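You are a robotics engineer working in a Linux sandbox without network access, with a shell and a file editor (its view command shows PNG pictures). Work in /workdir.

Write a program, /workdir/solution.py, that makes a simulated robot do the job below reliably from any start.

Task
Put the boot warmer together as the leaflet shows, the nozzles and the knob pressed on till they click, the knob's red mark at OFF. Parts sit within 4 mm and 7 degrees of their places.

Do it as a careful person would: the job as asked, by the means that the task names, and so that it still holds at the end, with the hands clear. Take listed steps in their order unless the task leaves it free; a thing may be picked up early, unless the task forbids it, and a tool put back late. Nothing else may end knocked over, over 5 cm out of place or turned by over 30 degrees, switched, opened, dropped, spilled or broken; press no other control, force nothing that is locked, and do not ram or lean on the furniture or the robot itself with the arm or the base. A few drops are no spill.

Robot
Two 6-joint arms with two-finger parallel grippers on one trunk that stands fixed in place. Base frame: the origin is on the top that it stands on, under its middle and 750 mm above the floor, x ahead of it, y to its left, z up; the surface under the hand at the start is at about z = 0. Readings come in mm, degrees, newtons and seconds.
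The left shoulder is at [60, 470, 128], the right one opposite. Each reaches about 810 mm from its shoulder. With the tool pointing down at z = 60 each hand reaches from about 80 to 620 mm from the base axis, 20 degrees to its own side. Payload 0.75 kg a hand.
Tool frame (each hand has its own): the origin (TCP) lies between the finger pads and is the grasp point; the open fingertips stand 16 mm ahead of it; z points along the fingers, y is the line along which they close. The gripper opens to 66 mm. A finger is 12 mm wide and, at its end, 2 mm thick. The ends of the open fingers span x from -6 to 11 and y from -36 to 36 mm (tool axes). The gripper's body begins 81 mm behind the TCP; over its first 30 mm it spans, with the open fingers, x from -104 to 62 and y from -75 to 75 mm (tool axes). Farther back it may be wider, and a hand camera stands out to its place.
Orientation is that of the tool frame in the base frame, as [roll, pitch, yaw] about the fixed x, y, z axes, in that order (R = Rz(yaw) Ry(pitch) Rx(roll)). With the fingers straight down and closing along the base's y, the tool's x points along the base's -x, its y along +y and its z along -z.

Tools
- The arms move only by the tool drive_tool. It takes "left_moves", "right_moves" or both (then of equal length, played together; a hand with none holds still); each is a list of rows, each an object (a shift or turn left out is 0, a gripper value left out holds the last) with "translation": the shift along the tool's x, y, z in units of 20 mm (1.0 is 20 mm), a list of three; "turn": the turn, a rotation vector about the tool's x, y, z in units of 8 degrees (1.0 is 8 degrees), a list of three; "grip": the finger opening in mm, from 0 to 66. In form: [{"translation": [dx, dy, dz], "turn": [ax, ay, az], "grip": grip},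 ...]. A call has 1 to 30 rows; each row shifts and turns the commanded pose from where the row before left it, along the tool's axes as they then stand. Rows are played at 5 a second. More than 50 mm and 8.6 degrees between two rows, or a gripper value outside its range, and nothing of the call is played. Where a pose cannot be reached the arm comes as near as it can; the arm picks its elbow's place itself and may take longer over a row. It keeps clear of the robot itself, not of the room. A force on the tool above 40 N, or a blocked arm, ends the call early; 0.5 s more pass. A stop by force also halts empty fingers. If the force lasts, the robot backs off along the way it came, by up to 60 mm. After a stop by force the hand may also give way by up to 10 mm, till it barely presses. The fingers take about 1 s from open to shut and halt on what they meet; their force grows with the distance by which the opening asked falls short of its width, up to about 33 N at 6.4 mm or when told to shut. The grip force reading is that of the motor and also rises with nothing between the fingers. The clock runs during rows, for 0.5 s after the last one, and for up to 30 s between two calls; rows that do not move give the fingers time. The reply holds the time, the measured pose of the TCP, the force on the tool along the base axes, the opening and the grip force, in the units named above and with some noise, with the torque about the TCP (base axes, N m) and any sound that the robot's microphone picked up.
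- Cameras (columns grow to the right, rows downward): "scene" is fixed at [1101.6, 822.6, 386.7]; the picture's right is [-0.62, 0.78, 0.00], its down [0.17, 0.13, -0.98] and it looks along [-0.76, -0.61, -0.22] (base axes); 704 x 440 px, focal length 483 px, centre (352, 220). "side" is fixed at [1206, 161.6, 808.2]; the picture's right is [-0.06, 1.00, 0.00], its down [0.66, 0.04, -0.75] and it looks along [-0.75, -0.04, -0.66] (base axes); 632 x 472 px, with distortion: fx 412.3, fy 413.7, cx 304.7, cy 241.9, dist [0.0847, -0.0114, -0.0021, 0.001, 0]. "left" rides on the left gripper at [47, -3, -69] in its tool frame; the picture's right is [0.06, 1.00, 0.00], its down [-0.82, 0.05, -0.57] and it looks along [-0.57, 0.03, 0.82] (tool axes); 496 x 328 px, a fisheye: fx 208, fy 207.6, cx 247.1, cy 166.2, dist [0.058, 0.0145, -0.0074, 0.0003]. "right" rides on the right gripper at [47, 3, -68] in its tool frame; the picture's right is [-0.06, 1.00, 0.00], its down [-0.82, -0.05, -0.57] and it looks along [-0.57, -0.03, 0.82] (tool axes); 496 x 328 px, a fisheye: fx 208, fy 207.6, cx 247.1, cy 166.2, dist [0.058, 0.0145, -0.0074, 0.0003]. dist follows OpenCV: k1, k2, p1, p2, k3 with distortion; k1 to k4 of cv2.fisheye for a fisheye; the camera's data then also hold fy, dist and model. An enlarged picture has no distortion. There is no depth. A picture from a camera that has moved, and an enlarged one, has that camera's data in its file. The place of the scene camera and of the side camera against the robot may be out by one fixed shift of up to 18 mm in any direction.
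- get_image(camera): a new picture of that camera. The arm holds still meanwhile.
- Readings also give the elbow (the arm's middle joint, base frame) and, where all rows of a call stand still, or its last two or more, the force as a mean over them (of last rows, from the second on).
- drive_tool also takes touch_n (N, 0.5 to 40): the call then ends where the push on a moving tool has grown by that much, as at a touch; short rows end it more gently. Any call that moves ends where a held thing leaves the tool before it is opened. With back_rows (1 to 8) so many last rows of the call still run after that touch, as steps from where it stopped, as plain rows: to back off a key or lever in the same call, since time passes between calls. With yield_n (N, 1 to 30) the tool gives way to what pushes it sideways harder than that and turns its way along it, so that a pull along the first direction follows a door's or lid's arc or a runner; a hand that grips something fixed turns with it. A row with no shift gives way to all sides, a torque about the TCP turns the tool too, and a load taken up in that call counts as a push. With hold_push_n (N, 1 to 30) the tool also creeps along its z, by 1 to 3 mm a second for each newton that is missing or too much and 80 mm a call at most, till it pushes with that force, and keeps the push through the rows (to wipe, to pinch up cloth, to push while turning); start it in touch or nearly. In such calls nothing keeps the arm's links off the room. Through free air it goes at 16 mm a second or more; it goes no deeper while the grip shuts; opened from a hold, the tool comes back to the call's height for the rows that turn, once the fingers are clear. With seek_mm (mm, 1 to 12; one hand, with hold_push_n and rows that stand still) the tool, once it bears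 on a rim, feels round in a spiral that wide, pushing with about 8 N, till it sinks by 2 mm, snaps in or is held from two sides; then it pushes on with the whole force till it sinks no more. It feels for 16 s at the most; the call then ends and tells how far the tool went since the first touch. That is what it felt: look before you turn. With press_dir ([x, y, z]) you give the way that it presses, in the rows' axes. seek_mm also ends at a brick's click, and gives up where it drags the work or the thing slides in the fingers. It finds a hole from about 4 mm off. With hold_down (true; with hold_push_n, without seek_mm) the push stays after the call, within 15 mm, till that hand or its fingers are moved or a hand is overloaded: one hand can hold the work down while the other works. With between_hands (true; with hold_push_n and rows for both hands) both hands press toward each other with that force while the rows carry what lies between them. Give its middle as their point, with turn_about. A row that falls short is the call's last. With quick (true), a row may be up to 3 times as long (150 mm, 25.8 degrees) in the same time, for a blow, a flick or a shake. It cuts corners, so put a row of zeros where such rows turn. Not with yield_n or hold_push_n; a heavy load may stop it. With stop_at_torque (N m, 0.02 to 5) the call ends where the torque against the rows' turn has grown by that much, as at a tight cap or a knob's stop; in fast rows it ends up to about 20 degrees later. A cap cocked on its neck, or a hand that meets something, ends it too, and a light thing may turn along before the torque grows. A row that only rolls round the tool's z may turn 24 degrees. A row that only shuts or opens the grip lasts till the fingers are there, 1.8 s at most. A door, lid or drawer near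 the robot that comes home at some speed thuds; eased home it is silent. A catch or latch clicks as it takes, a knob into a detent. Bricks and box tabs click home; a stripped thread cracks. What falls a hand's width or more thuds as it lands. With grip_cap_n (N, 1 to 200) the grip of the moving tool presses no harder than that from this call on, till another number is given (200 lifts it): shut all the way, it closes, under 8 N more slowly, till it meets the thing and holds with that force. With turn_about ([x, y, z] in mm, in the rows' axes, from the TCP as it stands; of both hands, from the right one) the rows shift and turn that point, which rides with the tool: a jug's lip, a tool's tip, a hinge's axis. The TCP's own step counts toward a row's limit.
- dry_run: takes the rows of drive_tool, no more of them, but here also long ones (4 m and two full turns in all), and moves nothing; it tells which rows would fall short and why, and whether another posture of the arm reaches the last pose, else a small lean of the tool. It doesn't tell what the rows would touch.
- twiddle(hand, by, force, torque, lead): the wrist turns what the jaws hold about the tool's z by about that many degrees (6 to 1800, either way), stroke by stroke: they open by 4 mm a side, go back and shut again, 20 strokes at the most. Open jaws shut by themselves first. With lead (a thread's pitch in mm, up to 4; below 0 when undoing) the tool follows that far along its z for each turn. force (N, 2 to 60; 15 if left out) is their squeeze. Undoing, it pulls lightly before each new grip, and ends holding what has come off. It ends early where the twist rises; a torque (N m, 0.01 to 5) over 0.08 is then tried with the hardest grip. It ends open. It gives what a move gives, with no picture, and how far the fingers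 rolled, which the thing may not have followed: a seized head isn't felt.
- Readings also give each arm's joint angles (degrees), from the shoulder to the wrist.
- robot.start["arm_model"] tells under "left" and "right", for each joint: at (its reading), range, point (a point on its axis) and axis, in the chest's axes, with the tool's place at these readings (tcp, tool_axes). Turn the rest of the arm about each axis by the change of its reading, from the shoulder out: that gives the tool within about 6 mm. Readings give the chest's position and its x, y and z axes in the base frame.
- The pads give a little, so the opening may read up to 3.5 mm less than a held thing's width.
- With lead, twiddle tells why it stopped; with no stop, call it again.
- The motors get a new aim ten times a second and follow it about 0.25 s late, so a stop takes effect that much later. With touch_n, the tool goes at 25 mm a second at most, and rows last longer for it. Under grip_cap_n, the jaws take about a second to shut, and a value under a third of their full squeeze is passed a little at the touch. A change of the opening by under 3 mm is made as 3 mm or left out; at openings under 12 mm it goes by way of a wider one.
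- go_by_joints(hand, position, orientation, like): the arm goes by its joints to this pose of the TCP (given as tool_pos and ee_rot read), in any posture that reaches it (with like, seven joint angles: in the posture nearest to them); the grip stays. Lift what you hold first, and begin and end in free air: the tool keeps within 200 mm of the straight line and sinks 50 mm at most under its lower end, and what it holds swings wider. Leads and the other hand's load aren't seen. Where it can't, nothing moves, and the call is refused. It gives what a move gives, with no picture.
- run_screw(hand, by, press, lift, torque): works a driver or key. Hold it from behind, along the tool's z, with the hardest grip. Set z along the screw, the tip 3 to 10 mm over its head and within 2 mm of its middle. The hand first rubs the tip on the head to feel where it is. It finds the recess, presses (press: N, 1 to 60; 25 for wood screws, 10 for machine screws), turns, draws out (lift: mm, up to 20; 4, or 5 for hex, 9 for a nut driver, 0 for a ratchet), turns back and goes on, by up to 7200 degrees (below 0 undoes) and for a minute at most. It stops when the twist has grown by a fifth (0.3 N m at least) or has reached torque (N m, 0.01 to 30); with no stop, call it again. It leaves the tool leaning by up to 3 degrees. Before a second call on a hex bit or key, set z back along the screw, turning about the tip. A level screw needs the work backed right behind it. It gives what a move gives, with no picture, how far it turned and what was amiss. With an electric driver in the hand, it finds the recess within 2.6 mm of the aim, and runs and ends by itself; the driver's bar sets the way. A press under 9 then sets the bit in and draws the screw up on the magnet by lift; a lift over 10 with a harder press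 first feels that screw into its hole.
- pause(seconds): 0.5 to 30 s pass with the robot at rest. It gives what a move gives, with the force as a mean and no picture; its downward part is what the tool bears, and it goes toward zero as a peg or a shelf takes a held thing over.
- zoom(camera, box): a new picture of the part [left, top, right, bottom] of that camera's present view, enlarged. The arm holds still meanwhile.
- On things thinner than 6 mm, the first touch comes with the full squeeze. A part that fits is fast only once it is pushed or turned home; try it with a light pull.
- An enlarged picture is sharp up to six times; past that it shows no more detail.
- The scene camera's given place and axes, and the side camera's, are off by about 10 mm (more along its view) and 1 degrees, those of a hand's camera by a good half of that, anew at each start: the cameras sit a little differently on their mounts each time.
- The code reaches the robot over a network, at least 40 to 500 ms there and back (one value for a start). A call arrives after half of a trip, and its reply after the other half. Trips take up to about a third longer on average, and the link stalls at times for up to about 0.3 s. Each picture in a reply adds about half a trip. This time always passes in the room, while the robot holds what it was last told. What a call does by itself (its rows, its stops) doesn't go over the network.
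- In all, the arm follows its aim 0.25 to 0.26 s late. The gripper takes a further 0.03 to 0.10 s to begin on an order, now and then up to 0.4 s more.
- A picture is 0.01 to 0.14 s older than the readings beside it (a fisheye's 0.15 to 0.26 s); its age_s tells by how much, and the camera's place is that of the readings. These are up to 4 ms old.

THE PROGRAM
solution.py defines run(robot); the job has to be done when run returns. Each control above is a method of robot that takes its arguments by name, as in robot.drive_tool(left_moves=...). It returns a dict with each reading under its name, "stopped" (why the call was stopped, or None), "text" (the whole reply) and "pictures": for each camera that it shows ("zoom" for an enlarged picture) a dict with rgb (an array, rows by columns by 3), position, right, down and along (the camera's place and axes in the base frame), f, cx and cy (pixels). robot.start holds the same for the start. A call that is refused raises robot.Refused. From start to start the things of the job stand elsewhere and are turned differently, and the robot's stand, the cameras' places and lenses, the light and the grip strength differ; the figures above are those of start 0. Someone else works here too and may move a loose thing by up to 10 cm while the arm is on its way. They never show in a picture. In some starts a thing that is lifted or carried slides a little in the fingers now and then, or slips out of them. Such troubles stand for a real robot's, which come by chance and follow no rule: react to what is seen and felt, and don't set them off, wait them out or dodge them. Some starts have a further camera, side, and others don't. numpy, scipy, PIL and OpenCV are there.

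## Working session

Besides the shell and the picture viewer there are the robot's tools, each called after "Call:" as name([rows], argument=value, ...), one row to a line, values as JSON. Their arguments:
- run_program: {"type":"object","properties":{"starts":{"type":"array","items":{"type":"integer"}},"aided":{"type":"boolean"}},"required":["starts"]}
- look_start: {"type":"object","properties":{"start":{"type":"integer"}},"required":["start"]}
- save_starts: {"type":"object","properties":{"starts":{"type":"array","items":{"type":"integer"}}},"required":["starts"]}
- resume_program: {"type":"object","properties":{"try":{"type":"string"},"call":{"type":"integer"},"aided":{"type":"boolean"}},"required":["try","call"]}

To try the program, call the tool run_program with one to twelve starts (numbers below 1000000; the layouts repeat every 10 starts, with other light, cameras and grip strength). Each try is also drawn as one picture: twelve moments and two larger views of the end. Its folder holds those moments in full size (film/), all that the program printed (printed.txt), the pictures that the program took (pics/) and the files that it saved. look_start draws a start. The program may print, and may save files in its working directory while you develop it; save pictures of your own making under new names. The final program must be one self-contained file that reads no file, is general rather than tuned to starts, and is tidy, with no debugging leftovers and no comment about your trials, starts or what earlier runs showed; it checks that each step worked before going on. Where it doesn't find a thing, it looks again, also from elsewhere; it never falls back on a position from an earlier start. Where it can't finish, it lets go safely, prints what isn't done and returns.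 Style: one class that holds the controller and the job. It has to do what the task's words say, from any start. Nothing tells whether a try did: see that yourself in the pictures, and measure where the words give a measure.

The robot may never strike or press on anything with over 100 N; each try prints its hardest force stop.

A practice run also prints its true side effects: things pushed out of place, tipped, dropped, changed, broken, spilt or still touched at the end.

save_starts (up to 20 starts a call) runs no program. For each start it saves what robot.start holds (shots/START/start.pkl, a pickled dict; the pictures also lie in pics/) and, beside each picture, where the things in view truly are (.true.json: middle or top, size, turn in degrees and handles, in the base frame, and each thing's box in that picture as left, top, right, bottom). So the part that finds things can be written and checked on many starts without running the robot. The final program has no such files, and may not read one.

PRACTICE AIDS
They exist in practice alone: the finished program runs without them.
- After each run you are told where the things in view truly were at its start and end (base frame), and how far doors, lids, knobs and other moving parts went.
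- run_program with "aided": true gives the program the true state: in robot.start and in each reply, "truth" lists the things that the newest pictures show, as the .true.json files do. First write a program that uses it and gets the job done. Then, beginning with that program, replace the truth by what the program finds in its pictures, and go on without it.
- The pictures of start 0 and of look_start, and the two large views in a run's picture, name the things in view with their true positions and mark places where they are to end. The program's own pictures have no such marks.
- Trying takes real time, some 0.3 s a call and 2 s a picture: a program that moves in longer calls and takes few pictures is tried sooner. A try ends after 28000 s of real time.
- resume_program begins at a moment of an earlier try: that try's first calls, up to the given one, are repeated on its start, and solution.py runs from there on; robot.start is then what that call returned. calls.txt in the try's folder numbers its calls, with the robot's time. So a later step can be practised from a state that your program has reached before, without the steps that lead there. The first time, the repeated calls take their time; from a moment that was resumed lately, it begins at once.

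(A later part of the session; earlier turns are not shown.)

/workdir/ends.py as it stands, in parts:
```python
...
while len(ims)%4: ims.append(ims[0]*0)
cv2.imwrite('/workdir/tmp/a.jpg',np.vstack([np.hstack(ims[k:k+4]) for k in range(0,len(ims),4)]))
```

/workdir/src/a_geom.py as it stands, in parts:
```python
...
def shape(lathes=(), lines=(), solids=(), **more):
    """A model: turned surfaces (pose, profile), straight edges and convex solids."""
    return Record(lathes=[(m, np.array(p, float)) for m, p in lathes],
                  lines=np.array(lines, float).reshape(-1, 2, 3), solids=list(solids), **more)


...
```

View /workdir/runs/042_start133/film.png

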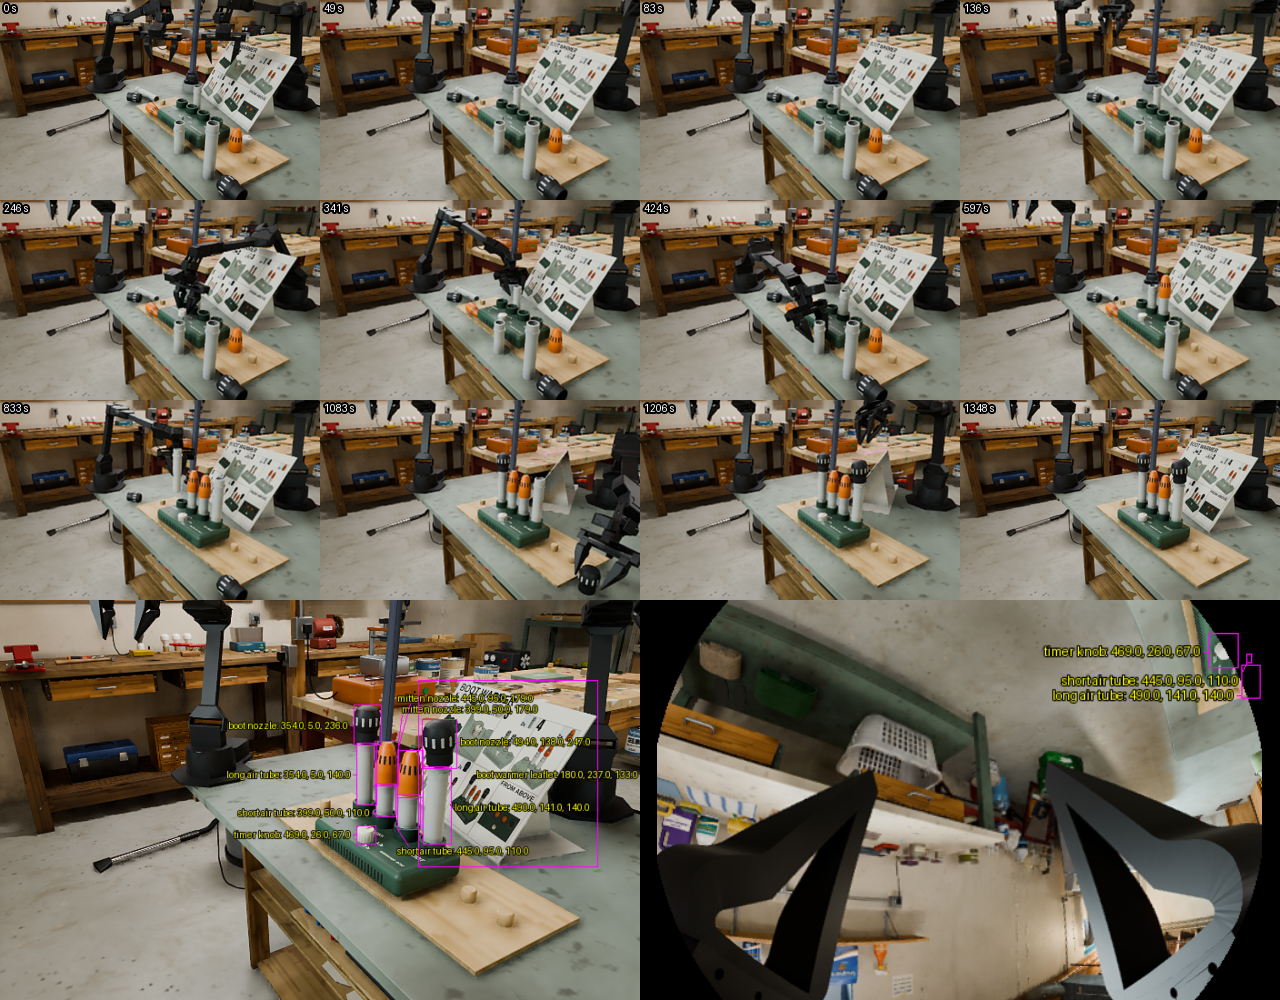

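```bash
cd /workdir && cat src/p_work.py
```

```text
    # ------------------------------------------------------------ handling

    def grip(self, arm, opening):
        return self.send(arm, [arm.aim], opening)

    def close_gently(self, arm):
        """Shuts the fingers slowly and lightly, so that nothing is flicked away, and then squeezes."""
        for _ in range(4):
            before = arm.opening
            self.send(arm, [arm.aim] * 5, 0, grip_cap_n=6)
            self.note("soft", text=(arm.opening, self.reply[arm.side + "_grasp_force"]))
            if arm.opening > before - 1:
                break
        self.send(arm, [arm.aim] * 4, 0, grip_cap_n=200)
        self.note("firm", text=(arm.opening, self.reply[arm.side + "_grasp_force"]))

    def close_view(self, arm, part):
        view = self.look(arm.side, middle_of(part), max(45.0, 0.7 * part.model.length))
        if view is None:
            raise RuntimeError("the %s is out of the hand camera's sight" % part.model.name)
        return view

    def held_view(self, arm):
        return self.close_view(arm, thing(arm.held.model, self.tool(arm) @ arm.grasp))

    def come_up(self, way):
        """Brings the open hand before a part and finds the part's place anew. Returns where the tool is to go."""
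        arm, part, hold = way.arm, way.part, way.holds[0]
        self.focus = middle_of(part)
        self.call_up(arm)
        self.go(arm, posture(arm.shoulder, part.pose @ hold @ shift(-STANDOFF * UP)), way.opening)
        view = self.close_view(arm, part)
        fit = refit([view], part, resting_spread(part, 4), self.solids_but(part, self.board), (24, 12, 6, 3))
        self.note("pick", [view], thing(part.model, fit.pose), fit)
        if fit.score < FOUND:
            raise RuntimeError("the %s is no longer where it was" % part.model.name)
        part.pose = fit.pose
        if part.model is KNOB:
            part.pose = marked([view], part, [])
            if part.pose[:3, 2] @ fit.pose[:3, 2] < 0:
                raise RuntimeError("the knob is the other way round")
        return fit.pose @ hold

    def ease_off(self, arm):
        """Postures that ease a lying part off the table and away from a close neighbour.

        Shoulder and swivel do this alone: joints that work against each other don't start evenly."""
        q = self.joints(arm)
        ends = q + corners((0, 0.25, -0.25, 0.5, -0.5), (-0.9,), (0,)) @ np.eye(3, 6) * DEG
        room = arm_room(arm.shoulder, ends, self.skin(arm), self.solids_but(arm.held, self.board), 10.0, False)
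        self.note("part", text=room)
        return np.linspace(q, ends[room.argmax()], 4)[1:]

    def lift_path(self, arm, start):
        """Postures that lift the held part and draw it toward the board, as far as there is room for that."""
        inward, shares = self.inward([middle_of(arm.held)])[0], np.linspace(0.1, 1, 10)[:, None]
        draws = np.outer((0, 0.3, 0.6, 1), unit(inward) * min(np.linalg.norm(inward), 50))
        tool = tool_pose(arm.shoulder, start)
        rise = self.tool(arm)[2, 3] + LIFT - tool[2, 3]
        paths = posture(arm.shoulder, shift(rise * UP * shares + draws[:, None] * shares ** 1.5) @ tool)
        room = arm_room(arm.shoulder, paths, self.skin(arm), self.obstacles(arm), table=False)
        fit = (room >= np.minimum(room[0] - 1, 14 * shares.T)) & (leeway(paths) >= np.minimum(leeway(paths[0]), 2))
        self.note("lift", text=(inward, fit.all(1)))
        return paths[fit.all(1)][-1]

    def pick(self, way):
        """Comes up to a part, grips it and lifts it."""
        arm, part, goal = way.arm, way.part, self.come_up(way)
        self.glide(arm, goal @ shift(-25 * UP))
        self.settle(arm, goal @ shift(-25 * UP), 1.2)
        self.glide(arm, goal, 5)
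        self.settle(arm, goal, 1.5, 1.5)
        self.close_gently(arm)
        aim = aim_of(way.holds[0])
        self.note("grip", goal=goal, arm=arm, grasp=np.eye(4))
        if arm.opening < 0.6 * width_at(part.model, aim[2]):
            raise RuntimeError("the fingers did not close on the %s" % part.model.name)
        grasp = inverse(self.tool(arm)) @ part.pose
        grasp[1, 3] -= carry(grasp, [aim])[0, 1]
        skew = turn_of(swing(grasp[:3, 2], unit(grasp[:3, 2] * (1, 0, 1))))
        shares = (1, 0.5, 0) if np.linalg.norm(skew) > 8 * DEG else (1,)
        grasps = [twist(np.r_[0, 0, 0, share * skew], carry(grasp, [aim])[0]) @ grasp for share in shares]
        arm.held, arm.grasp = part, grasps[0]
        first = [self.joints(arm)] if standing(part) else self.ease_off(arm)
        self.follow(arm, np.vstack([first, self.lift_path(arm, first[-1])]))
        if not self.check_hold(arm, self.held_view(arm), grasps, FOUND):
            raise RuntimeError("the %s is not in the hand as it should be" % part.model.name)

    def check_hold(self, arm, view, grasps, needed=0.53):
        """Finds in the hand's picture how the part lies between the fingers, and tells whether that was plain.

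        It starts from these guesses. A fit that may stray far from them has to be much better to be believed."""
        part, frame, fits = arm.held, self.tool(arm), []
        for spread, doubt in ((spread_of((3, 1, 3), (2, 5, 2)), 0), (spread_of((7, 1.5, 7), (4, 16, 4)), 0.14)):
            for grasp in grasps:
                fit = full_fit([view], [thing(part.model, frame @ grasp)], frame, spread, (), (24, 12, 6, 3))
                fit.pose, fit.merit = fit.motion @ frame @ grasp, fit.score - doubt
                fits.append(fit)
            fit = max(fits, key=lambda fit: fit.merit)
            if fit.score > 0.65:
                break
        self.note("hold", [view], thing(part.model, fit.pose), fit)
        part.pose = fit.pose if fit.score > needed else frame @ arm.grasp
        if part.model is KNOB and fit.score > needed:
            part.pose = part.pose @ pose(about(2, mark_angle([view], part, [])[0]))
        arm.grasp = inverse(frame) @ part.pose
        return fit.score > needed

    def find_in_hand(self, arm):
        """Searches with all cameras for a part that may have slid or swung far between the fingers.

        If it can't be made out, it is taken to hang as low as it could."""
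        part, tool, reach = arm.held, self.tool(arm), arm.held.model.length / 2
        views = [self.look(camera, tool[:3, 3], 2 * reach + 30) for camera in (arm.side, *self.fixed)]
        frames = tool @ pose(about(1, np.arange(36) * 10 * DEG), (3, 0, 6))
        spots = corners((-8, 0, 8), (0,), np.linspace(-reach, reach, 21))
        states = np.c_[carry(frames, spots).reshape(-1, 3), np.repeat(frames[:, :3, 2], len(spots), 0)]
        self.parts = [other for other in self.parts if other is not part]
        found = max(self.finds([view for view in views if view], part.model, states, askew), key=lambda f: f.merit)
        self.parts.append(part)
        self.note("in hand", [view for view in views if view], found, text=(found.merit, middle_of(found)))
        slid = [tool @ arm.grasp @ shift((inverse(arm.grasp)[2, 3] - end) * UP) for end in (0, 2 * reach)]
        part.pose = found.pose if found.merit > LIKELY else min(slid, key=lambda at: at[2, 3])
        arm.grasp = inverse(tool) @ part.pose

    def let_go(self, arm, opening):
        """Opens the fingers and draws the hand back."""
        self.grip(arm, opening)
        arm.held = None
        self.glide(arm, self.tool(arm) @ shift(-STANDOFF * UP))

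    def feel_down(self, arm, goal, heights):
        """Lowers what the hand holds through these heights over a goal, till it meets something."""
        ground = self.solids_but(arm.held)
        for height in heights:
            stop = shift(height * UP) @ goal
            if height < 0 and arm_room(arm.shoulder, posture(arm.shoulder, stop), hand_skin(arm.opening), ground) < 1:
                return
            self.glide(arm, stop, 5 if height > 10 else 2.5, free=False)
            if self.tool(arm)[2, 3] > stop[2, 3] + 6:
                return

    def set_down(self, arm, ways=()):
        """Puts the held part on a free spot, out of these ways. If its hold is not plain, the hand feels its way."""
        part, rest = arm.held, self.find_rest(arm, ways)
        self.note("rest", text=(middle_of(thing(part.model, rest)), rest[:3, 2]))
        self.go(arm, posture(arm.shoulder, shift(30 * UP) @ rest @ inverse(arm.grasp)))
        plain = self.check_hold(arm, self.held_view(arm), [arm.grasp])
        goal = rest @ inverse(arm.grasp)
        self.feel_down(arm, goal, np.arange(21, -1 if plain else -part.model.length, -7))
        if plain and self.tool(arm)[2, 3] > goal[2, 3] + 8:
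            raise RuntimeError("the %s met something on its way down" % part.model.name)
        self.press(arm, goal if plain else self.tool(arm), 3)
        part.pose, part.price = rest, part.price + 2
        self.let_go(arm, spread_for(part.model))
        fit = refit([self.close_view(arm, part)], part, resting_spread(part, 4), self.solids_but(part, self.board),
                    (24, 12, 6, 3))
        self.note("rested", fit=fit)
        if fit.score < FOUND:
            raise RuntimeError("the %s did not stay where it was set down" % part.model.name)
        part.pose = fit.pose

    def move_leaflet(self, slide):
        """Carries the leaflet by its top edge along a path."""
        leaflet, arm, goal = self.leaflet, slide.arm, self.leaflet.pose @ slide.hold
        leaflet.price += 3
        self.note("slide", text=(slide.merit, slide.path[-1][:2, 3], turn_of(slide.path[-1][:3, :3]) / DEG))
        self.call_up(arm)
        self.go(arm, posture(arm.shoulder, goal @ shift(-70 * UP)), OPEN)
        self.glide(arm, goal)
        self.settle(arm, goal, 2, 2)
        self.grip(arm, 0)
        if not 1 < arm.opening < 8:
            raise RuntimeError("the fingers did not close on the leaflet")
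        arm.held, arm.grasp = leaflet, inverse(slide.hold)
        stops = posture(arm.shoulder, np.vstack([shift(25 * UP)[None] @ goal, slide.path[1:-1] @ slide.hold,
                                                 shift(25 * UP)[None] @ slide.path[-1] @ slide.hold]))
        self.follow(arm, np.vstack([between(a, b, 8) for a, b in zip([self.joints(arm), *stops], stops)]))
        self.stand_leaflet(arm)
        views = [self.look(camera, leaflet.pose[:3, 3] + 120 * UP, 280) for camera in self.fixed]
        self.track(leaflet, [view for view in views if view])

    def stand_leaflet(self, arm):
        """Lowers the held leaflet onto the table where it is, and lets go."""
        here = self.tool(arm) @ arm.grasp
        self.leaflet.pose = pose(about(2, np.arctan2(here[1, 0], here[0, 0])), here[:3, 3] * (1, 1, 0))
        self.glide(arm, shift(-2 * UP) @ self.leaflet.pose @ inverse(arm.grasp), 3, free=False)
        self.let_go(arm, OPEN)

    # ------------------------------------------------------------ putting a part on

    def sight_seat(self, arm, seat):
        """Measures, with all cameras that can see it, how the held part has to be guided to meet its seat.

        Returns the part's pose in the tool's frame, corrected for the arm's error, or None if it can't be made out."""
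        part, mouth = arm.held, seat_pose(seat) @ shift(seat.depth * UP)
        view = self.look(arm.side, mouth[:3, 3] + 22 * UP, 75)
        if view:
            self.check_hold(arm, view, [arm.grasp])
        fit = view and self.register([view], [seat.host], mouth, spread_of(3, 0.5), (24, 12, 6, 3), 0.4, 30)
        if not fit:
            self.note("unseen")
            return None
        part.pose = inverse(fit.motion) @ part.pose
        self.note("hand", [view], part, fit, seat)
        views = [view]
        for camera in self.fixed:
            view = self.look(camera, mouth[:3, 3] + 20 * UP, 70)
            if view and self.register([view], [seat.host], mouth, spread_of(1.5, 0.05), (6, 3)):
                views.append(view)
        fit = fine_fit(views, [part], part.pose, spread_of(1.5, (1.5, 1.5, 0.01)), self.solids_but(part))
        part.pose = fit.motion @ part.pose
        self.note("joint", views, part, fit, seat)
        return inverse(self.tool(arm)) @ part.pose if fit.score > (0.3 if part.model is KNOB else 0.38) else None

    def push(self, arm, goal, forces):
        """Presses straight down, with one force after another, on whatever keeps the tool from the goal."""
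        q = posture(arm.shoulder, goal)
        yielding = -jacobian(arm.shoulder, q)[2] / STIFFNESS
        return self.send(arm, q - arm.offsets + friction(arm.shoulder, q)[0] + np.outer(forces, yielding))

    def press(self, arm, goal, most):
        """Presses harder and harder, up to the most or till the fingers slide.

        Tells whether something snapped, and how far short of the goal the tool stayed."""
        for force in np.linspace(0, most, int(most / 4) + 2)[1:]:
            told = self.push(arm, goal, [force - 2, force, force])
            self.note("push %d" % force, goal=goal, arm=arm, grasp=np.eye(4), told=told)
            short = self.tool(arm)[2, 3] - goal[2, 3]
            if SNAP in told or short < -5:
                break
        return SNAP in told + self.push(arm, self.tool(arm), [force / 2, 0, 0]), short

    def lower_into(self, arm, seat, target):
        """Lines the held part up over its seat and lowers it. Returns the tool's goal, or None if it won't go in."""
        part = arm.held
        self.glide(arm, shift((seat.depth + 12) * UP) @ target @ inverse(arm.grasp))
        for height in (6, 3):
            grasp = self.sight_seat(arm, seat)
            if grasp is None:
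                return None
            goal = target @ inverse(grasp)
            self.settle(arm, shift((seat.depth + height) * UP) @ goal, 0.5, 1.5, grasp[:3, 3])
        self.note("above", goal=goal, arm=arm, grasp=grasp)
        told = self.glide(arm, shift(max(0, seat.depth - 14) * UP) @ goal, 2, free=False)
        self.note("entry", goal=goal, arm=arm, grasp=grasp, told=told)
        if self.tool(arm)[2, 3] - goal[2, 3] > seat.depth - 3.5:
            return None
        told += self.glide(arm, goal, 2.5, free=False)
        snapped, short = self.press(arm, goal, 11 if part.model.clicks else 7)
        part.snapped = snapped or SNAP in told
        return goal if part.snapped or short < (seat.depth - 5 if part.model.clicks else 5) else None

    def put_on(self, arm, seat):
        """Brings the held part over its seat, lowers it into place, presses it home and checks that it sits.

        If the part won't go in, the hand tries again from another side where it can."""
        part, model = arm.held, arm.held.model
        targets = seat_pose(seat) @ AZIMUTHS[:1 if model is KNOB else None]
        merits = ease(arm.shoulder, targets @ inverse(arm.grasp), spread_for(model), self.scene(part, seat))
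        if not np.isfinite(merits.max()):
            raise RuntimeError("the hand cannot put the %s on as it holds it" % model.name)
        for _ in range(4):
            target = targets[merits.argmax()]
            self.go(arm, posture(arm.shoulder, shift((seat.depth + 30) * UP) @ target @ inverse(arm.grasp)))
            goal = self.lower_into(arm, seat, target)
            if goal is not None:
                break
            self.glide(arm, shift((seat.depth + 25) * UP) @ target @ inverse(arm.grasp), 4)
            merits -= 2 * np.exp(-np.linalg.norm(targets[:, :3, 0] - target[:3, 0], axis=1) / 0.3)
        else:
            raise RuntimeError("the %s does not go into its place" % model.name)
        part.pose, part.seat, self.focus = target, seat, target[:3, 3]
        if model.clicks and not part.snapped:
            part.snapped = self.press(arm, goal, KNOB_PUSH if model is KNOB else HARDEST_PUSH)[0]
        self.let_go(arm, spread_for(model))
        view = self.sits(part, (arm.side, *self.fixed) if model is KNOB else (*self.fixed, arm.side))
        if not view:
            raise RuntimeError("the %s is not to be seen in its place" % model.name)
        if model is KNOB:
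            self.mark_error = mark_angle([view], view.part, [])[0]
            self.note("mark", text=self.mark_error / DEG)

    def press_home(self, part):
        """Presses with the shut fingers on the top of a part that has not yet clicked."""
        way = self.best_arm(part, part.seat, [(part.pose, self.scene(part, part.seat))],
                            partial(best_hold, choices=pressing_holds(part.model), keyed=False), [40])
        part.presses += 1
        if not np.isfinite(way.merit):
            raise RuntimeError("no hand can press on the %s" % part.model.name)
        arm, goal = way.arm, self.come_up(way)
        self.glide(arm, shift(10 * UP) @ goal, grip=0)
        self.settle(arm, shift(5 * UP) @ goal, 1, 2)
        part.pose = seat_pose(part.seat)
        goal[2, 3] = part.pose[2, 3] + way.holds[0][2, 3]
        part.snapped = SNAP in self.glide(arm, goal, 2.5, free=False) or self.press(arm, goal, HARDEST_PUSH + 3)[0]
        self.glide(arm, shift(LIFT * UP) @ self.tool(arm))
        if not part.snapped:
            raise RuntimeError("the %s did not click" % part.model.name)

    def sits(self, part, cameras):
        """The first view from these cameras that shows a part in its seat, if any does."""
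        nominal = thing(part.model, seat_pose(part.seat))
        for camera in cameras:
            view = self.look(camera, middle_of(nominal), max(60.0, 0.7 * part.model.length))
            if view:
                fit = refit([view], nominal, spread_of(2, (1.5, 1.5, 0.01)), self.solids_but(part), (12, 6, 3))
                self.note("seated", [view], thing(part.model, fit.pose), fit, part.seat)
                if fit.score > 0.5 and fit.count > 30:
                    view.part = thing(part.model, fit.pose)
                    return view
        return None

    # ------------------------------------------------------------ the job

    def advance(self, model):
        """Puts on the next part of a kind, or moves one thing that has to be moved or made safe before that."""
        if not any(part.model is model for part in self.loose()):
            raise RuntimeError("a %s was not found" % model.name)
        ways = [self.plan_rescue(model) or self.plan(model)]
        while True:
            way = ways[-1]
            self.note("plan", way=way)
            if not np.isfinite(way.merit):
                way.part.price += 10
                raise RuntimeError("no hand can take the %s" % way.part.model.name)
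            blockers = blockers_of(way)
            if among(self.leaflet, blockers):
                slide = self.find_slide(ASIDE + [self.leaflet_home], ways)
                if slide:
                    return self.move_leaflet(slide)
                self.leaflet.price = np.inf
                return self.advance(model)
            if not blockers:
                break
            ways.append(self.best_pinch(blockers[0], [other.part for other in ways]))
        self.pick(way)
        if way.seat:
            self.put_on(way.arm, way.seat)
            self.setbacks = 0
        else:
            self.set_down(way.arm, ways[:-1])
        self.leaflet.price = min(self.leaflet.price, 12)

    def free_hands(self):
        """Puts down what a hand still holds and takes both arms out of the way."""
        for arm in self.arms:
            if arm.held:
                self.grip(arm, 0)
                arm.held = arm.held if arm.opening > 1 else None
            if arm.held is self.leaflet and arm.held:
                self.stand_leaflet(arm)
            elif arm.held and not arm.held.seat:
                self.find_in_hand(arm)
                self.glide(arm, shift(LIFT * UP) @ self.tool(arm))
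                self.set_down(arm)
            elif arm_room(arm.shoulder, self.joints(arm), hand_skin(arm.opening), self.solids_but()) < 20:
                self.let_go(arm, min(OPEN, max(arm.opening + 16, 50)))
        for arm in self.arms:
            self.park(arm)

    def work(self):
        """Works through the leaflet's steps. After a setback, and at the end, it looks at everything again."""
        in_doubt = bool(self.missing())
        for _ in range(MOST_STEPS):
            try:
                if in_doubt:
                    self.free_hands()
                    self.take_stock()
                    in_doubt = False
                unclicked = [part for part in self.unclicked() if part.presses < 2]
                if unclicked:
                    self.press_home(unclicked[0])
                elif self.undone():
                    self.advance(self.undone()[0])
                    in_doubt = not self.undone()
                else:
                    return
            except self.troubles as trouble:
                print("setback:", trouble)
                self.note("TROUBLE", text=trouble)
                self.setbacks += 1
                if self.setbacks > MOST_SETBACKS:
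                    return
                in_doubt = True

    def tidy_up(self):
        """Frees the hands, stands the leaflet back where it was and parks the arms."""
        self.free_hands()
        slide = distance(self.leaflet.pose, self.leaflet_home) > 20 and self.find_slide([self.leaflet_home], ())
        if slide:
            self.move_leaflet(slide)
            self.free_hands()
        if distance(self.leaflet.pose, self.leaflet_home) > 30:
            raise RuntimeError("the leaflet is not back in its place")

    def give_up_holds(self):
        """Lowers whatever a hand still holds onto what is under it, and lets go."""
        for arm in self.arms:
            if arm.held:
                self.feel_down(arm, self.tool(arm), np.arange(-7, -400, -7))
                self.let_go(arm, OPEN)

    def persist(self, step):
        """Tries a step a few times, and tells whether it came off."""
        for _ in range(4):
            try:
                step()
                return True
            except self.troubles as trouble:
                print("setback:", trouble)
                self.note("TROUBLE", text=trouble)
        return False

    def faults(self):
        """What is not as the leaflet shows it."""
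        faults = ["a %s is not put on" % model.name for model in self.undone()] + \
            ["the %s was not heard to click" % part.model.name for part in self.unclicked()]
        if abs(self.mark_error) > 7 * DEG:
            faults.append("the knob's mark is %.0f degrees from OFF" % abs(self.mark_error / DEG))
        return faults

    def do(self):
        faults = []
        if self.persist(self.survey):
            self.work()
            if not self.persist(self.tidy_up):
                faults.append("the leaflet or a hand is not back in its place")
                self.persist(self.give_up_holds)
        faults += self.faults()
        print("not done: " + "; ".join(faults) if faults else "done: the boot warmer is put together")


def run(robot):
    BootWarmerJob(robot).do()
```

```bash
cd /workdir && python3 - <<'E'
import cv2,numpy as np
names=[565,569,570,571,578,579,580,605,607,608,609,610,613,617,621,629,633,636,644,648]
ims=[]
for n in names:
    i=cv2.imread('runs/042_start133/pics/%d_zoom.png'%n);i=cv2.resize(i,(320,int(320*i.shape[0]/i.shape[1])),interpolation=cv2.INTER_AREA)
    c=np.zeros((300,320,3),np.uint8);c[:min(300,i.shape[0])]=i[:300]
    cv2.putText(c,str(n),(4,22),0,0.7,(0,255,255),2);ims.append(c)
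cv2.imwrite('tmp/a.jpg',np.vstack([np.hstack(ims[k:k+5]) for k in range(0,20,5)]))
E
cat src/n_survey.py
```

```text
    # ------------------------------------------------------------ finding things

    def floor(self, places):
        """The height of what things rest on at these places (x, y)."""
        return sum(height * (clearance(solids_of([t])[:1], np.c_[places, np.full(len(places), z)], 1.0) < 0)
                   for t, z, height in ((self.board, 4, BOARD_TOP), (self.base, BOARD_TOP + BASE_TOP - 1, BASE_TOP)))

    def fixed_views(self, camera, points=((-230, 20, 50), (200, 20, 50))):
        """A fixed camera's views round points in the base's frame; by default, of the two halves of the workplace."""
        views = [self.look(camera, point, 240) for point in carry(self.base.pose, points)]
        return [view for view in views if view]

    def align_fixed(self, camera, views, spread, blurs, needed):
        """Corrects a fixed camera's pose by all that is known, and tells whether that fitted."""
        things = [t for t in self.furniture() + self.parts if t is not self.leaflet]
        fit = views and self.register(views, things, self.base.pose, spread, blurs, needed)
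        if fit:
            self.fixed[camera] = inverse(fit.motion) @ self.fixed[camera]
        return bool(fit)

    def find_leaflet(self, wide, views):
        behind = carry(self.base.pose, [(0, 300, 100)])[0]
        for _ in range(4):
            found = [(0, None)]
            for at in sweep(wide, LEAFLET, 0, behind, 8):
                fit = full_fit(wide + views, [thing(LEAFLET, at)], at, level_spread(12), solids_of([self.base]))
                found.append((fit.score * min(1, fit.count / 200), fit.motion @ at))
            score, at = max(found, key=lambda f: f[0])
            if score > 0.56:
                self.leaflet = thing(LEAFLET, at)
                return
            view = self.look_from_elsewhere(self.arms[1], behind, 450, wide)
            wide = wide + [view] if view else wide
        raise RuntimeError("the leaflet was not found")

    def missing(self):
        return without(KIT, [part.model for part in self.parts])

    def weigh(self, views, part, reach, record=None):
        """Fits a resting part to the views, in place of its earlier record, and notes how well they bear it out."""
        views, others = independent(views, middle_of(part)), self.solids_but(record, self.board)
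        fit = refit(views, part, resting_spread(part, reach), others)
        part.pose, part.witnesses = fit.pose, fit.witnesses
        part.support = (fit.score - 0.4 + 0.02 * fit.pose[2, 2]) * fit.count
        part.merit = fit.score + likeness(views, part.model, middle_of(part)[None], part.pose[None, :3, 2], 2.5,
                                          others)[0]
        return part

    def finds(self, views, model, states, allowed):
        """The likeliest finds of a part near these states, each that way round which more edges speak for."""
        found = [self.weigh(views, thing(model, at), 4) for at in
                 likely_poses(views, model, states, allowed, self.solids_but(self.board) + ROBOT_STAND)]
        return [max(part, self.weigh(views, end_for_end(part), 4), key=lambda p: p.support) for part in found]

    def finds_at_rest(self, views, places):
        """Finds of missing parts that stand or lie at these places in the base's frame."""
        places, axes = carry(self.base.pose, places), np.vstack([UP, rings([(1, 0)], 20)])
        places[:, 2] = self.floor(places[:, :2]) + 15
        places = places[(clearance(self.solids_but(self.board), places) > 8) & (clearance(KEEP_OUT, places) > 25)]
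        return [part for model in kinds(self.missing())
                for part in self.finds(views, model, pairs(places, axes), partial(at_rest, model, self.floor))]

    def finds_askew(self, views):
        """Finds of missing parts that lean on something or stick in it. Being so free, they count for less."""
        points, found = carry(self.base.pose, NEAR_SPACE), []
        points = points[clearance(KEEP_OUT, points) > 45]
        room = np.minimum(clearance(self.solids_but(), points, 100.0), points[:, 2])
        for model in kinds(self.missing()):
            middles = points[(room > 5) & (room < model.length / 2 + 12)]
            hope = coloured(views, model.tint, middles, self.solids_but(self.board)) - \
                np.linalg.norm((middles - self.focus)[:, :2], axis=1) / 2000
            found += self.finds(views, model, pairs(middles[np.argsort(-hope)[:2000]], directions(120)), askew)
        for part in found:
            part.merit -= 0.17
        return found

    def plausible(self, found, needed):
        """Those of the finds, best first, that could be a missing part."""
        for part in sorted(found, key=lambda part: -part.merit):
            if part.merit > needed and among(part.model, self.missing()) and not floats(part, self.solids_but()) and \
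                    not clashes(part, self.solids_but(self.board) + ROBOT_STAND):
                yield part

    def adopt(self, views, found, needed):
        """Takes the best finds that show from two sides for the missing parts. One may have fallen into its place."""
        for part in self.plausible([part for part in found if part.witnesses > 1], needed):
            if part.model is KNOB:
                part.pose = marked(views, part, self.solids_but())
            for seat in self.free_seats(part.model) if part.model is not KNOB else ():
                x, y, z = part.pose[:3, 3] - seat_pose(seat)[:3, 3]
                if among(seat.host, self.parts + [self.base]) and standing(part) and \
                        np.hypot(x, y) < 6 and z < (17 if part.model.clicks else 5):
                    part.seat = seat
            self.parts.append(part)
        for view in views:
            view.maps.clear()

    def survey(self):
        """Finds the base, the leaflet and the parts, and how the cameras truly sit."""
        views, wide, halves = self.get_bearings(), [], {}
        for camera in list(self.fixed):
            own = [self.look(camera, carry(self.base.pose, [(0, 100, 50)])[0], 480)] + self.fixed_views(camera)
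            if own[0] and self.align_fixed(camera, own, spread_of(22, (1, 1, 2.5)), (16, 8, 4, 2.5), 0.4):
                wide.append(own[0])
                halves[camera] = own[1:]
        self.find_leaflet(wide, views)
        views += sum(halves.values(), [])
        self.adopt(views, self.finds_at_rest(views, NEAR_PLACES), LIKELY)
        self.fixed = {camera: self.fixed[camera] for camera, own in halves.items()
                      if self.align_fixed(camera, own, spread_of(3, 0.5), (5, 2.5), 0.5)}
        self.surveyed, self.leaflet_home = True, self.leaflet.pose

    def track(self, t, views, riders=()):
        """Follows a large thing, and what rides on it, in case it has been moved."""
        others = self.solids_but(t, *riders)
        fits = [full_fit(views, [t], t.pose, level_spread(3), others)]
        if fits[0].score < 0.5:
            fits.append(full_fit(views, [t], t.pose, level_spread(45), others, (24, 12, 6, 3)))
        fit = max(fits, key=lambda fit: fit.score)
        step = distance(t.pose, fit.motion @ t.pose)
        self.note("track %s %.1f" % (t.model.name, step), fit=fit)
        if fit.score > 0.45 and step > 3:
            for rider in (t, *riders):
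                rider.pose = fit.motion @ rider.pose

    def look_round(self, points, earlier):
        """Hand cameras' views of some points, each from a new side."""
        views = []
        for point in points:
            arm = min(self.arms, key=lambda arm: np.linalg.norm(point - arm.shoulder))
            view = self.look_from_elsewhere(arm, point, 340, earlier + views)
            views += [view] if view else []
        return views

    def confirm(self, views, known):
        """Keeps those of the known parts that the views bear out."""
        self.parts = known
        trials = [self.weigh(views, thing(part.model, part.pose), 3, part) for part in known]
        self.note("stock", text=[(t.model.name[:5], round(float(t.merit), 2)) for t in trials])
        self.parts = [part for part, trial in zip(known, trials) if trial.merit > (0.58 if part.seat else LIKELY)]
        self.parts = [part for part in self.parts if not part.seat or among(part.seat.host, self.parts + [self.base])]
        for part, trial in zip(known, trials):
            part.pose = part.pose if part.seat or trial.merit <= LIKELY else trial.pose

    def take_stock(self):
        """Looks the table over again, farther and farther, till every part has been found and seen from near by."""
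        known, self.surveyed, visited, outer = self.parts, False, [self.focus], []
        views = [view for camera in self.fixed for view in self.fixed_views(camera)]
        rounds = [[self.focus] * 2] + [carry(self.base.pose, points) for points in SEARCH_ROUNDS]
        for attempt in range(9):
            fresh = self.look_round(rounds.pop(0), views)
            if not attempt:
                self.track(self.base, views or fresh, [part for part in known if part.seat])
                self.track(self.board, views or fresh)
                self.track(self.leaflet, views + fresh)
            for view in fresh:
                self.register([view], [self.base, self.board], view.pose, spread_of(3, 0.7))
            views += fresh
            self.confirm(views, known)
            found = self.finds_at_rest(views, NEAR_PLACES)
            self.adopt(views, found, PLAIN)
            if self.missing():
                outer = outer or [view for camera in self.fixed for view in self.fixed_views(camera, SEARCH_ROUNDS[1])]
                found += self.finds_at_rest(views + outer, ALL_PLACES) + self.finds_askew(views[:6] + views[6:][-5:])
                self.adopt(views + outer, found, LIKELY)
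            news = [middle_of(part) for part in self.parts + list(self.plausible(found, LIKELY)) if
                    not among(part, known) and np.linalg.norm(middle_of(part) - visited, axis=1).min() > 80][:1]
            self.note("found", text=[(p.model.name[:5], middle_of(p).round(), round(float(p.pose[2, 2]), 2), round(float(p.merit), 2)) for p in self.parts if not among(p, known)] + ["lead", np.round(news)])
            if news:
                rounds.insert(0, news * 2)
                visited += news
            elif not (rounds and self.missing()):
                break
        self.surveyed = True
```

View /workdir/tmp/a.jpg

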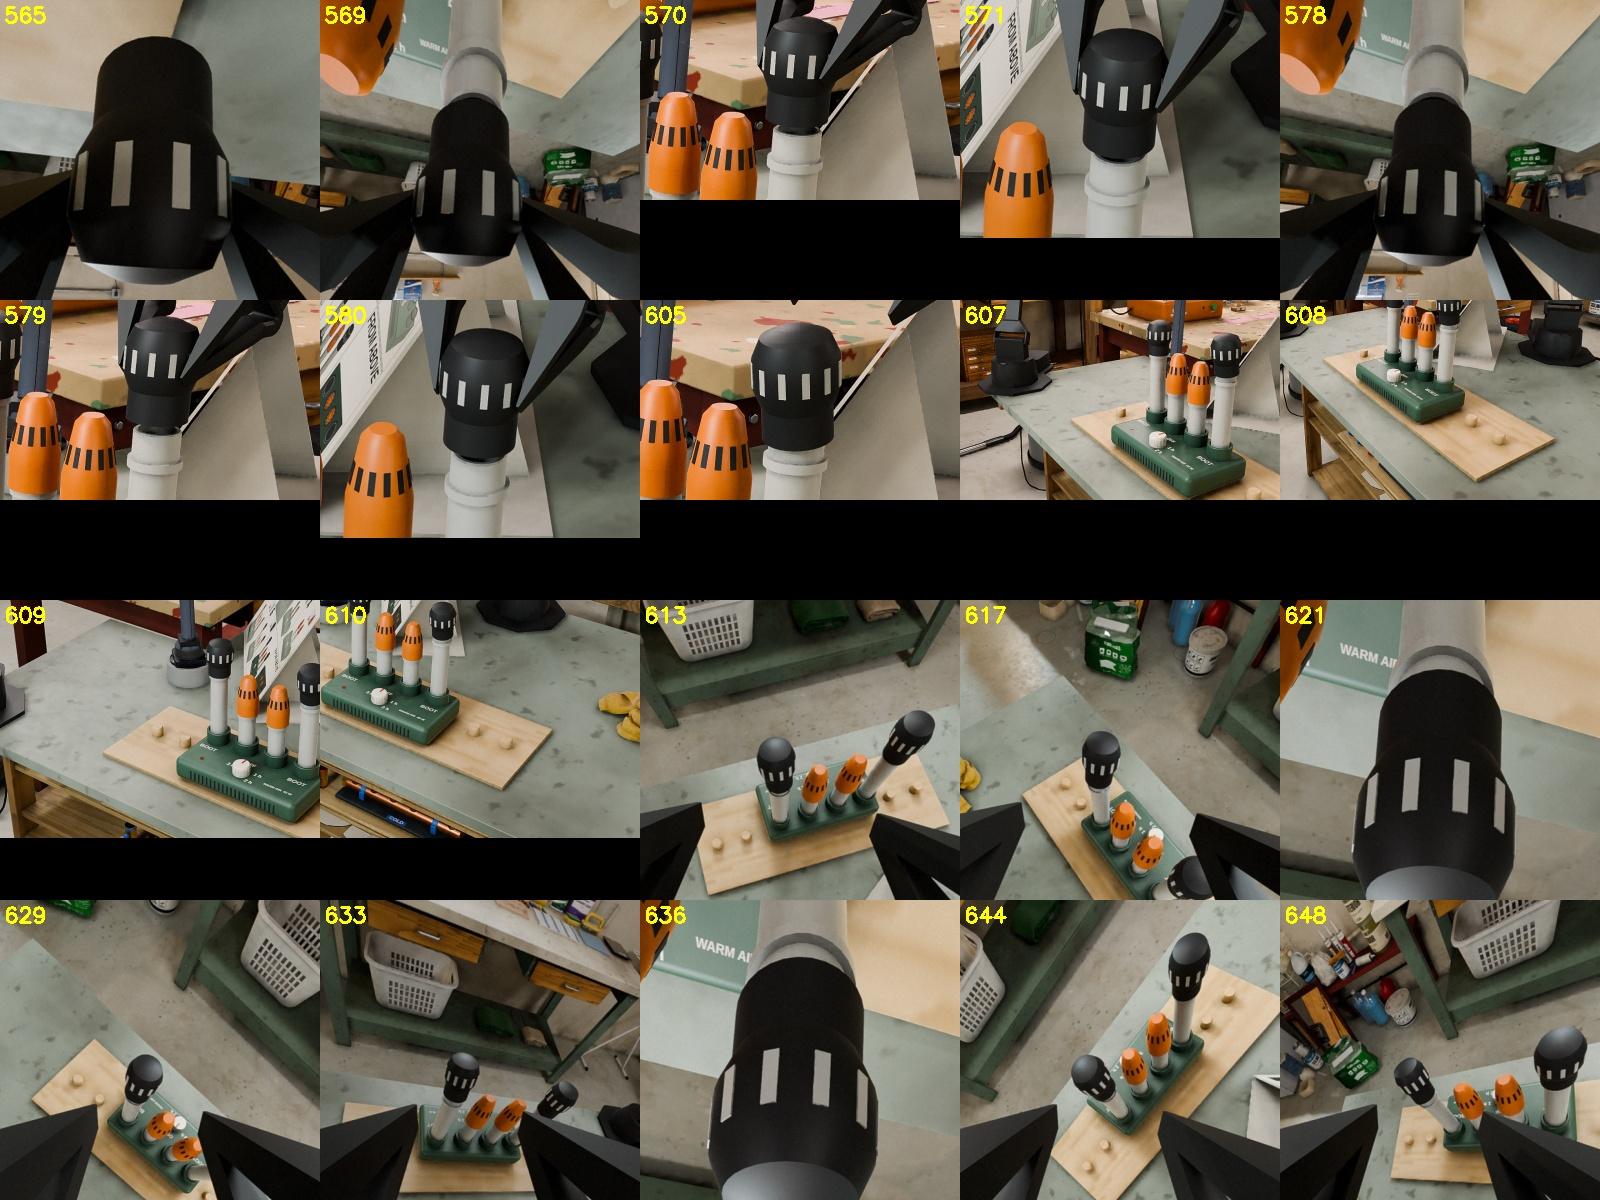

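```bash
cd /workdir; cat x9.py
```

```text
import sys
def run(robot):
    rb=Spy(robot);j=Dev.resumed(rb,'/workdir/runs/032_start116/s368.pkl');arm=j.arms[0]
    for a in j.arms: j.read(a);a.aim=a.read+friction(a.shoulder,a.read)[0]
    boot=[p for p in j.loose() if p.model is BOOT_NOZZLE and middle_of(p)[0]>650][0]
    boot.pose=shift(np.array([711,146.5,25])-middle_of(boot))@boot.pose
    arm.held,arm.grasp=boot,inverse(j.tool(arm))@boot.pose
    def show(tag):
        r=j.reply;print(tag,r['left_tool_pos'],r['left_wrist_force'],(arm.read/DEG).round(2),[(t['name'][:4],t['centre']) for t in r.get('truth') or [] if 'nozzle' in t['name'] and t['centre'][0]>560])
    show('start');j.out=sys.stdout;first=j.ease_off(arm);path=np.vstack([first,j.lift_path(arm,first[-1])])
    if STEPWISE:
        send=j.send
        def slow(arm,aims,grip=None,**o):
            for aim in aims[:8]: send(arm,[aim]);show('row')
            return send(arm,aims[8:])
        j.send=slow
    j.follow(arm,path);show('end');j.send=None
    j.reply=rb.drive_tool(left_moves=[{}]*3);show('later')
STEPWISE=False
```

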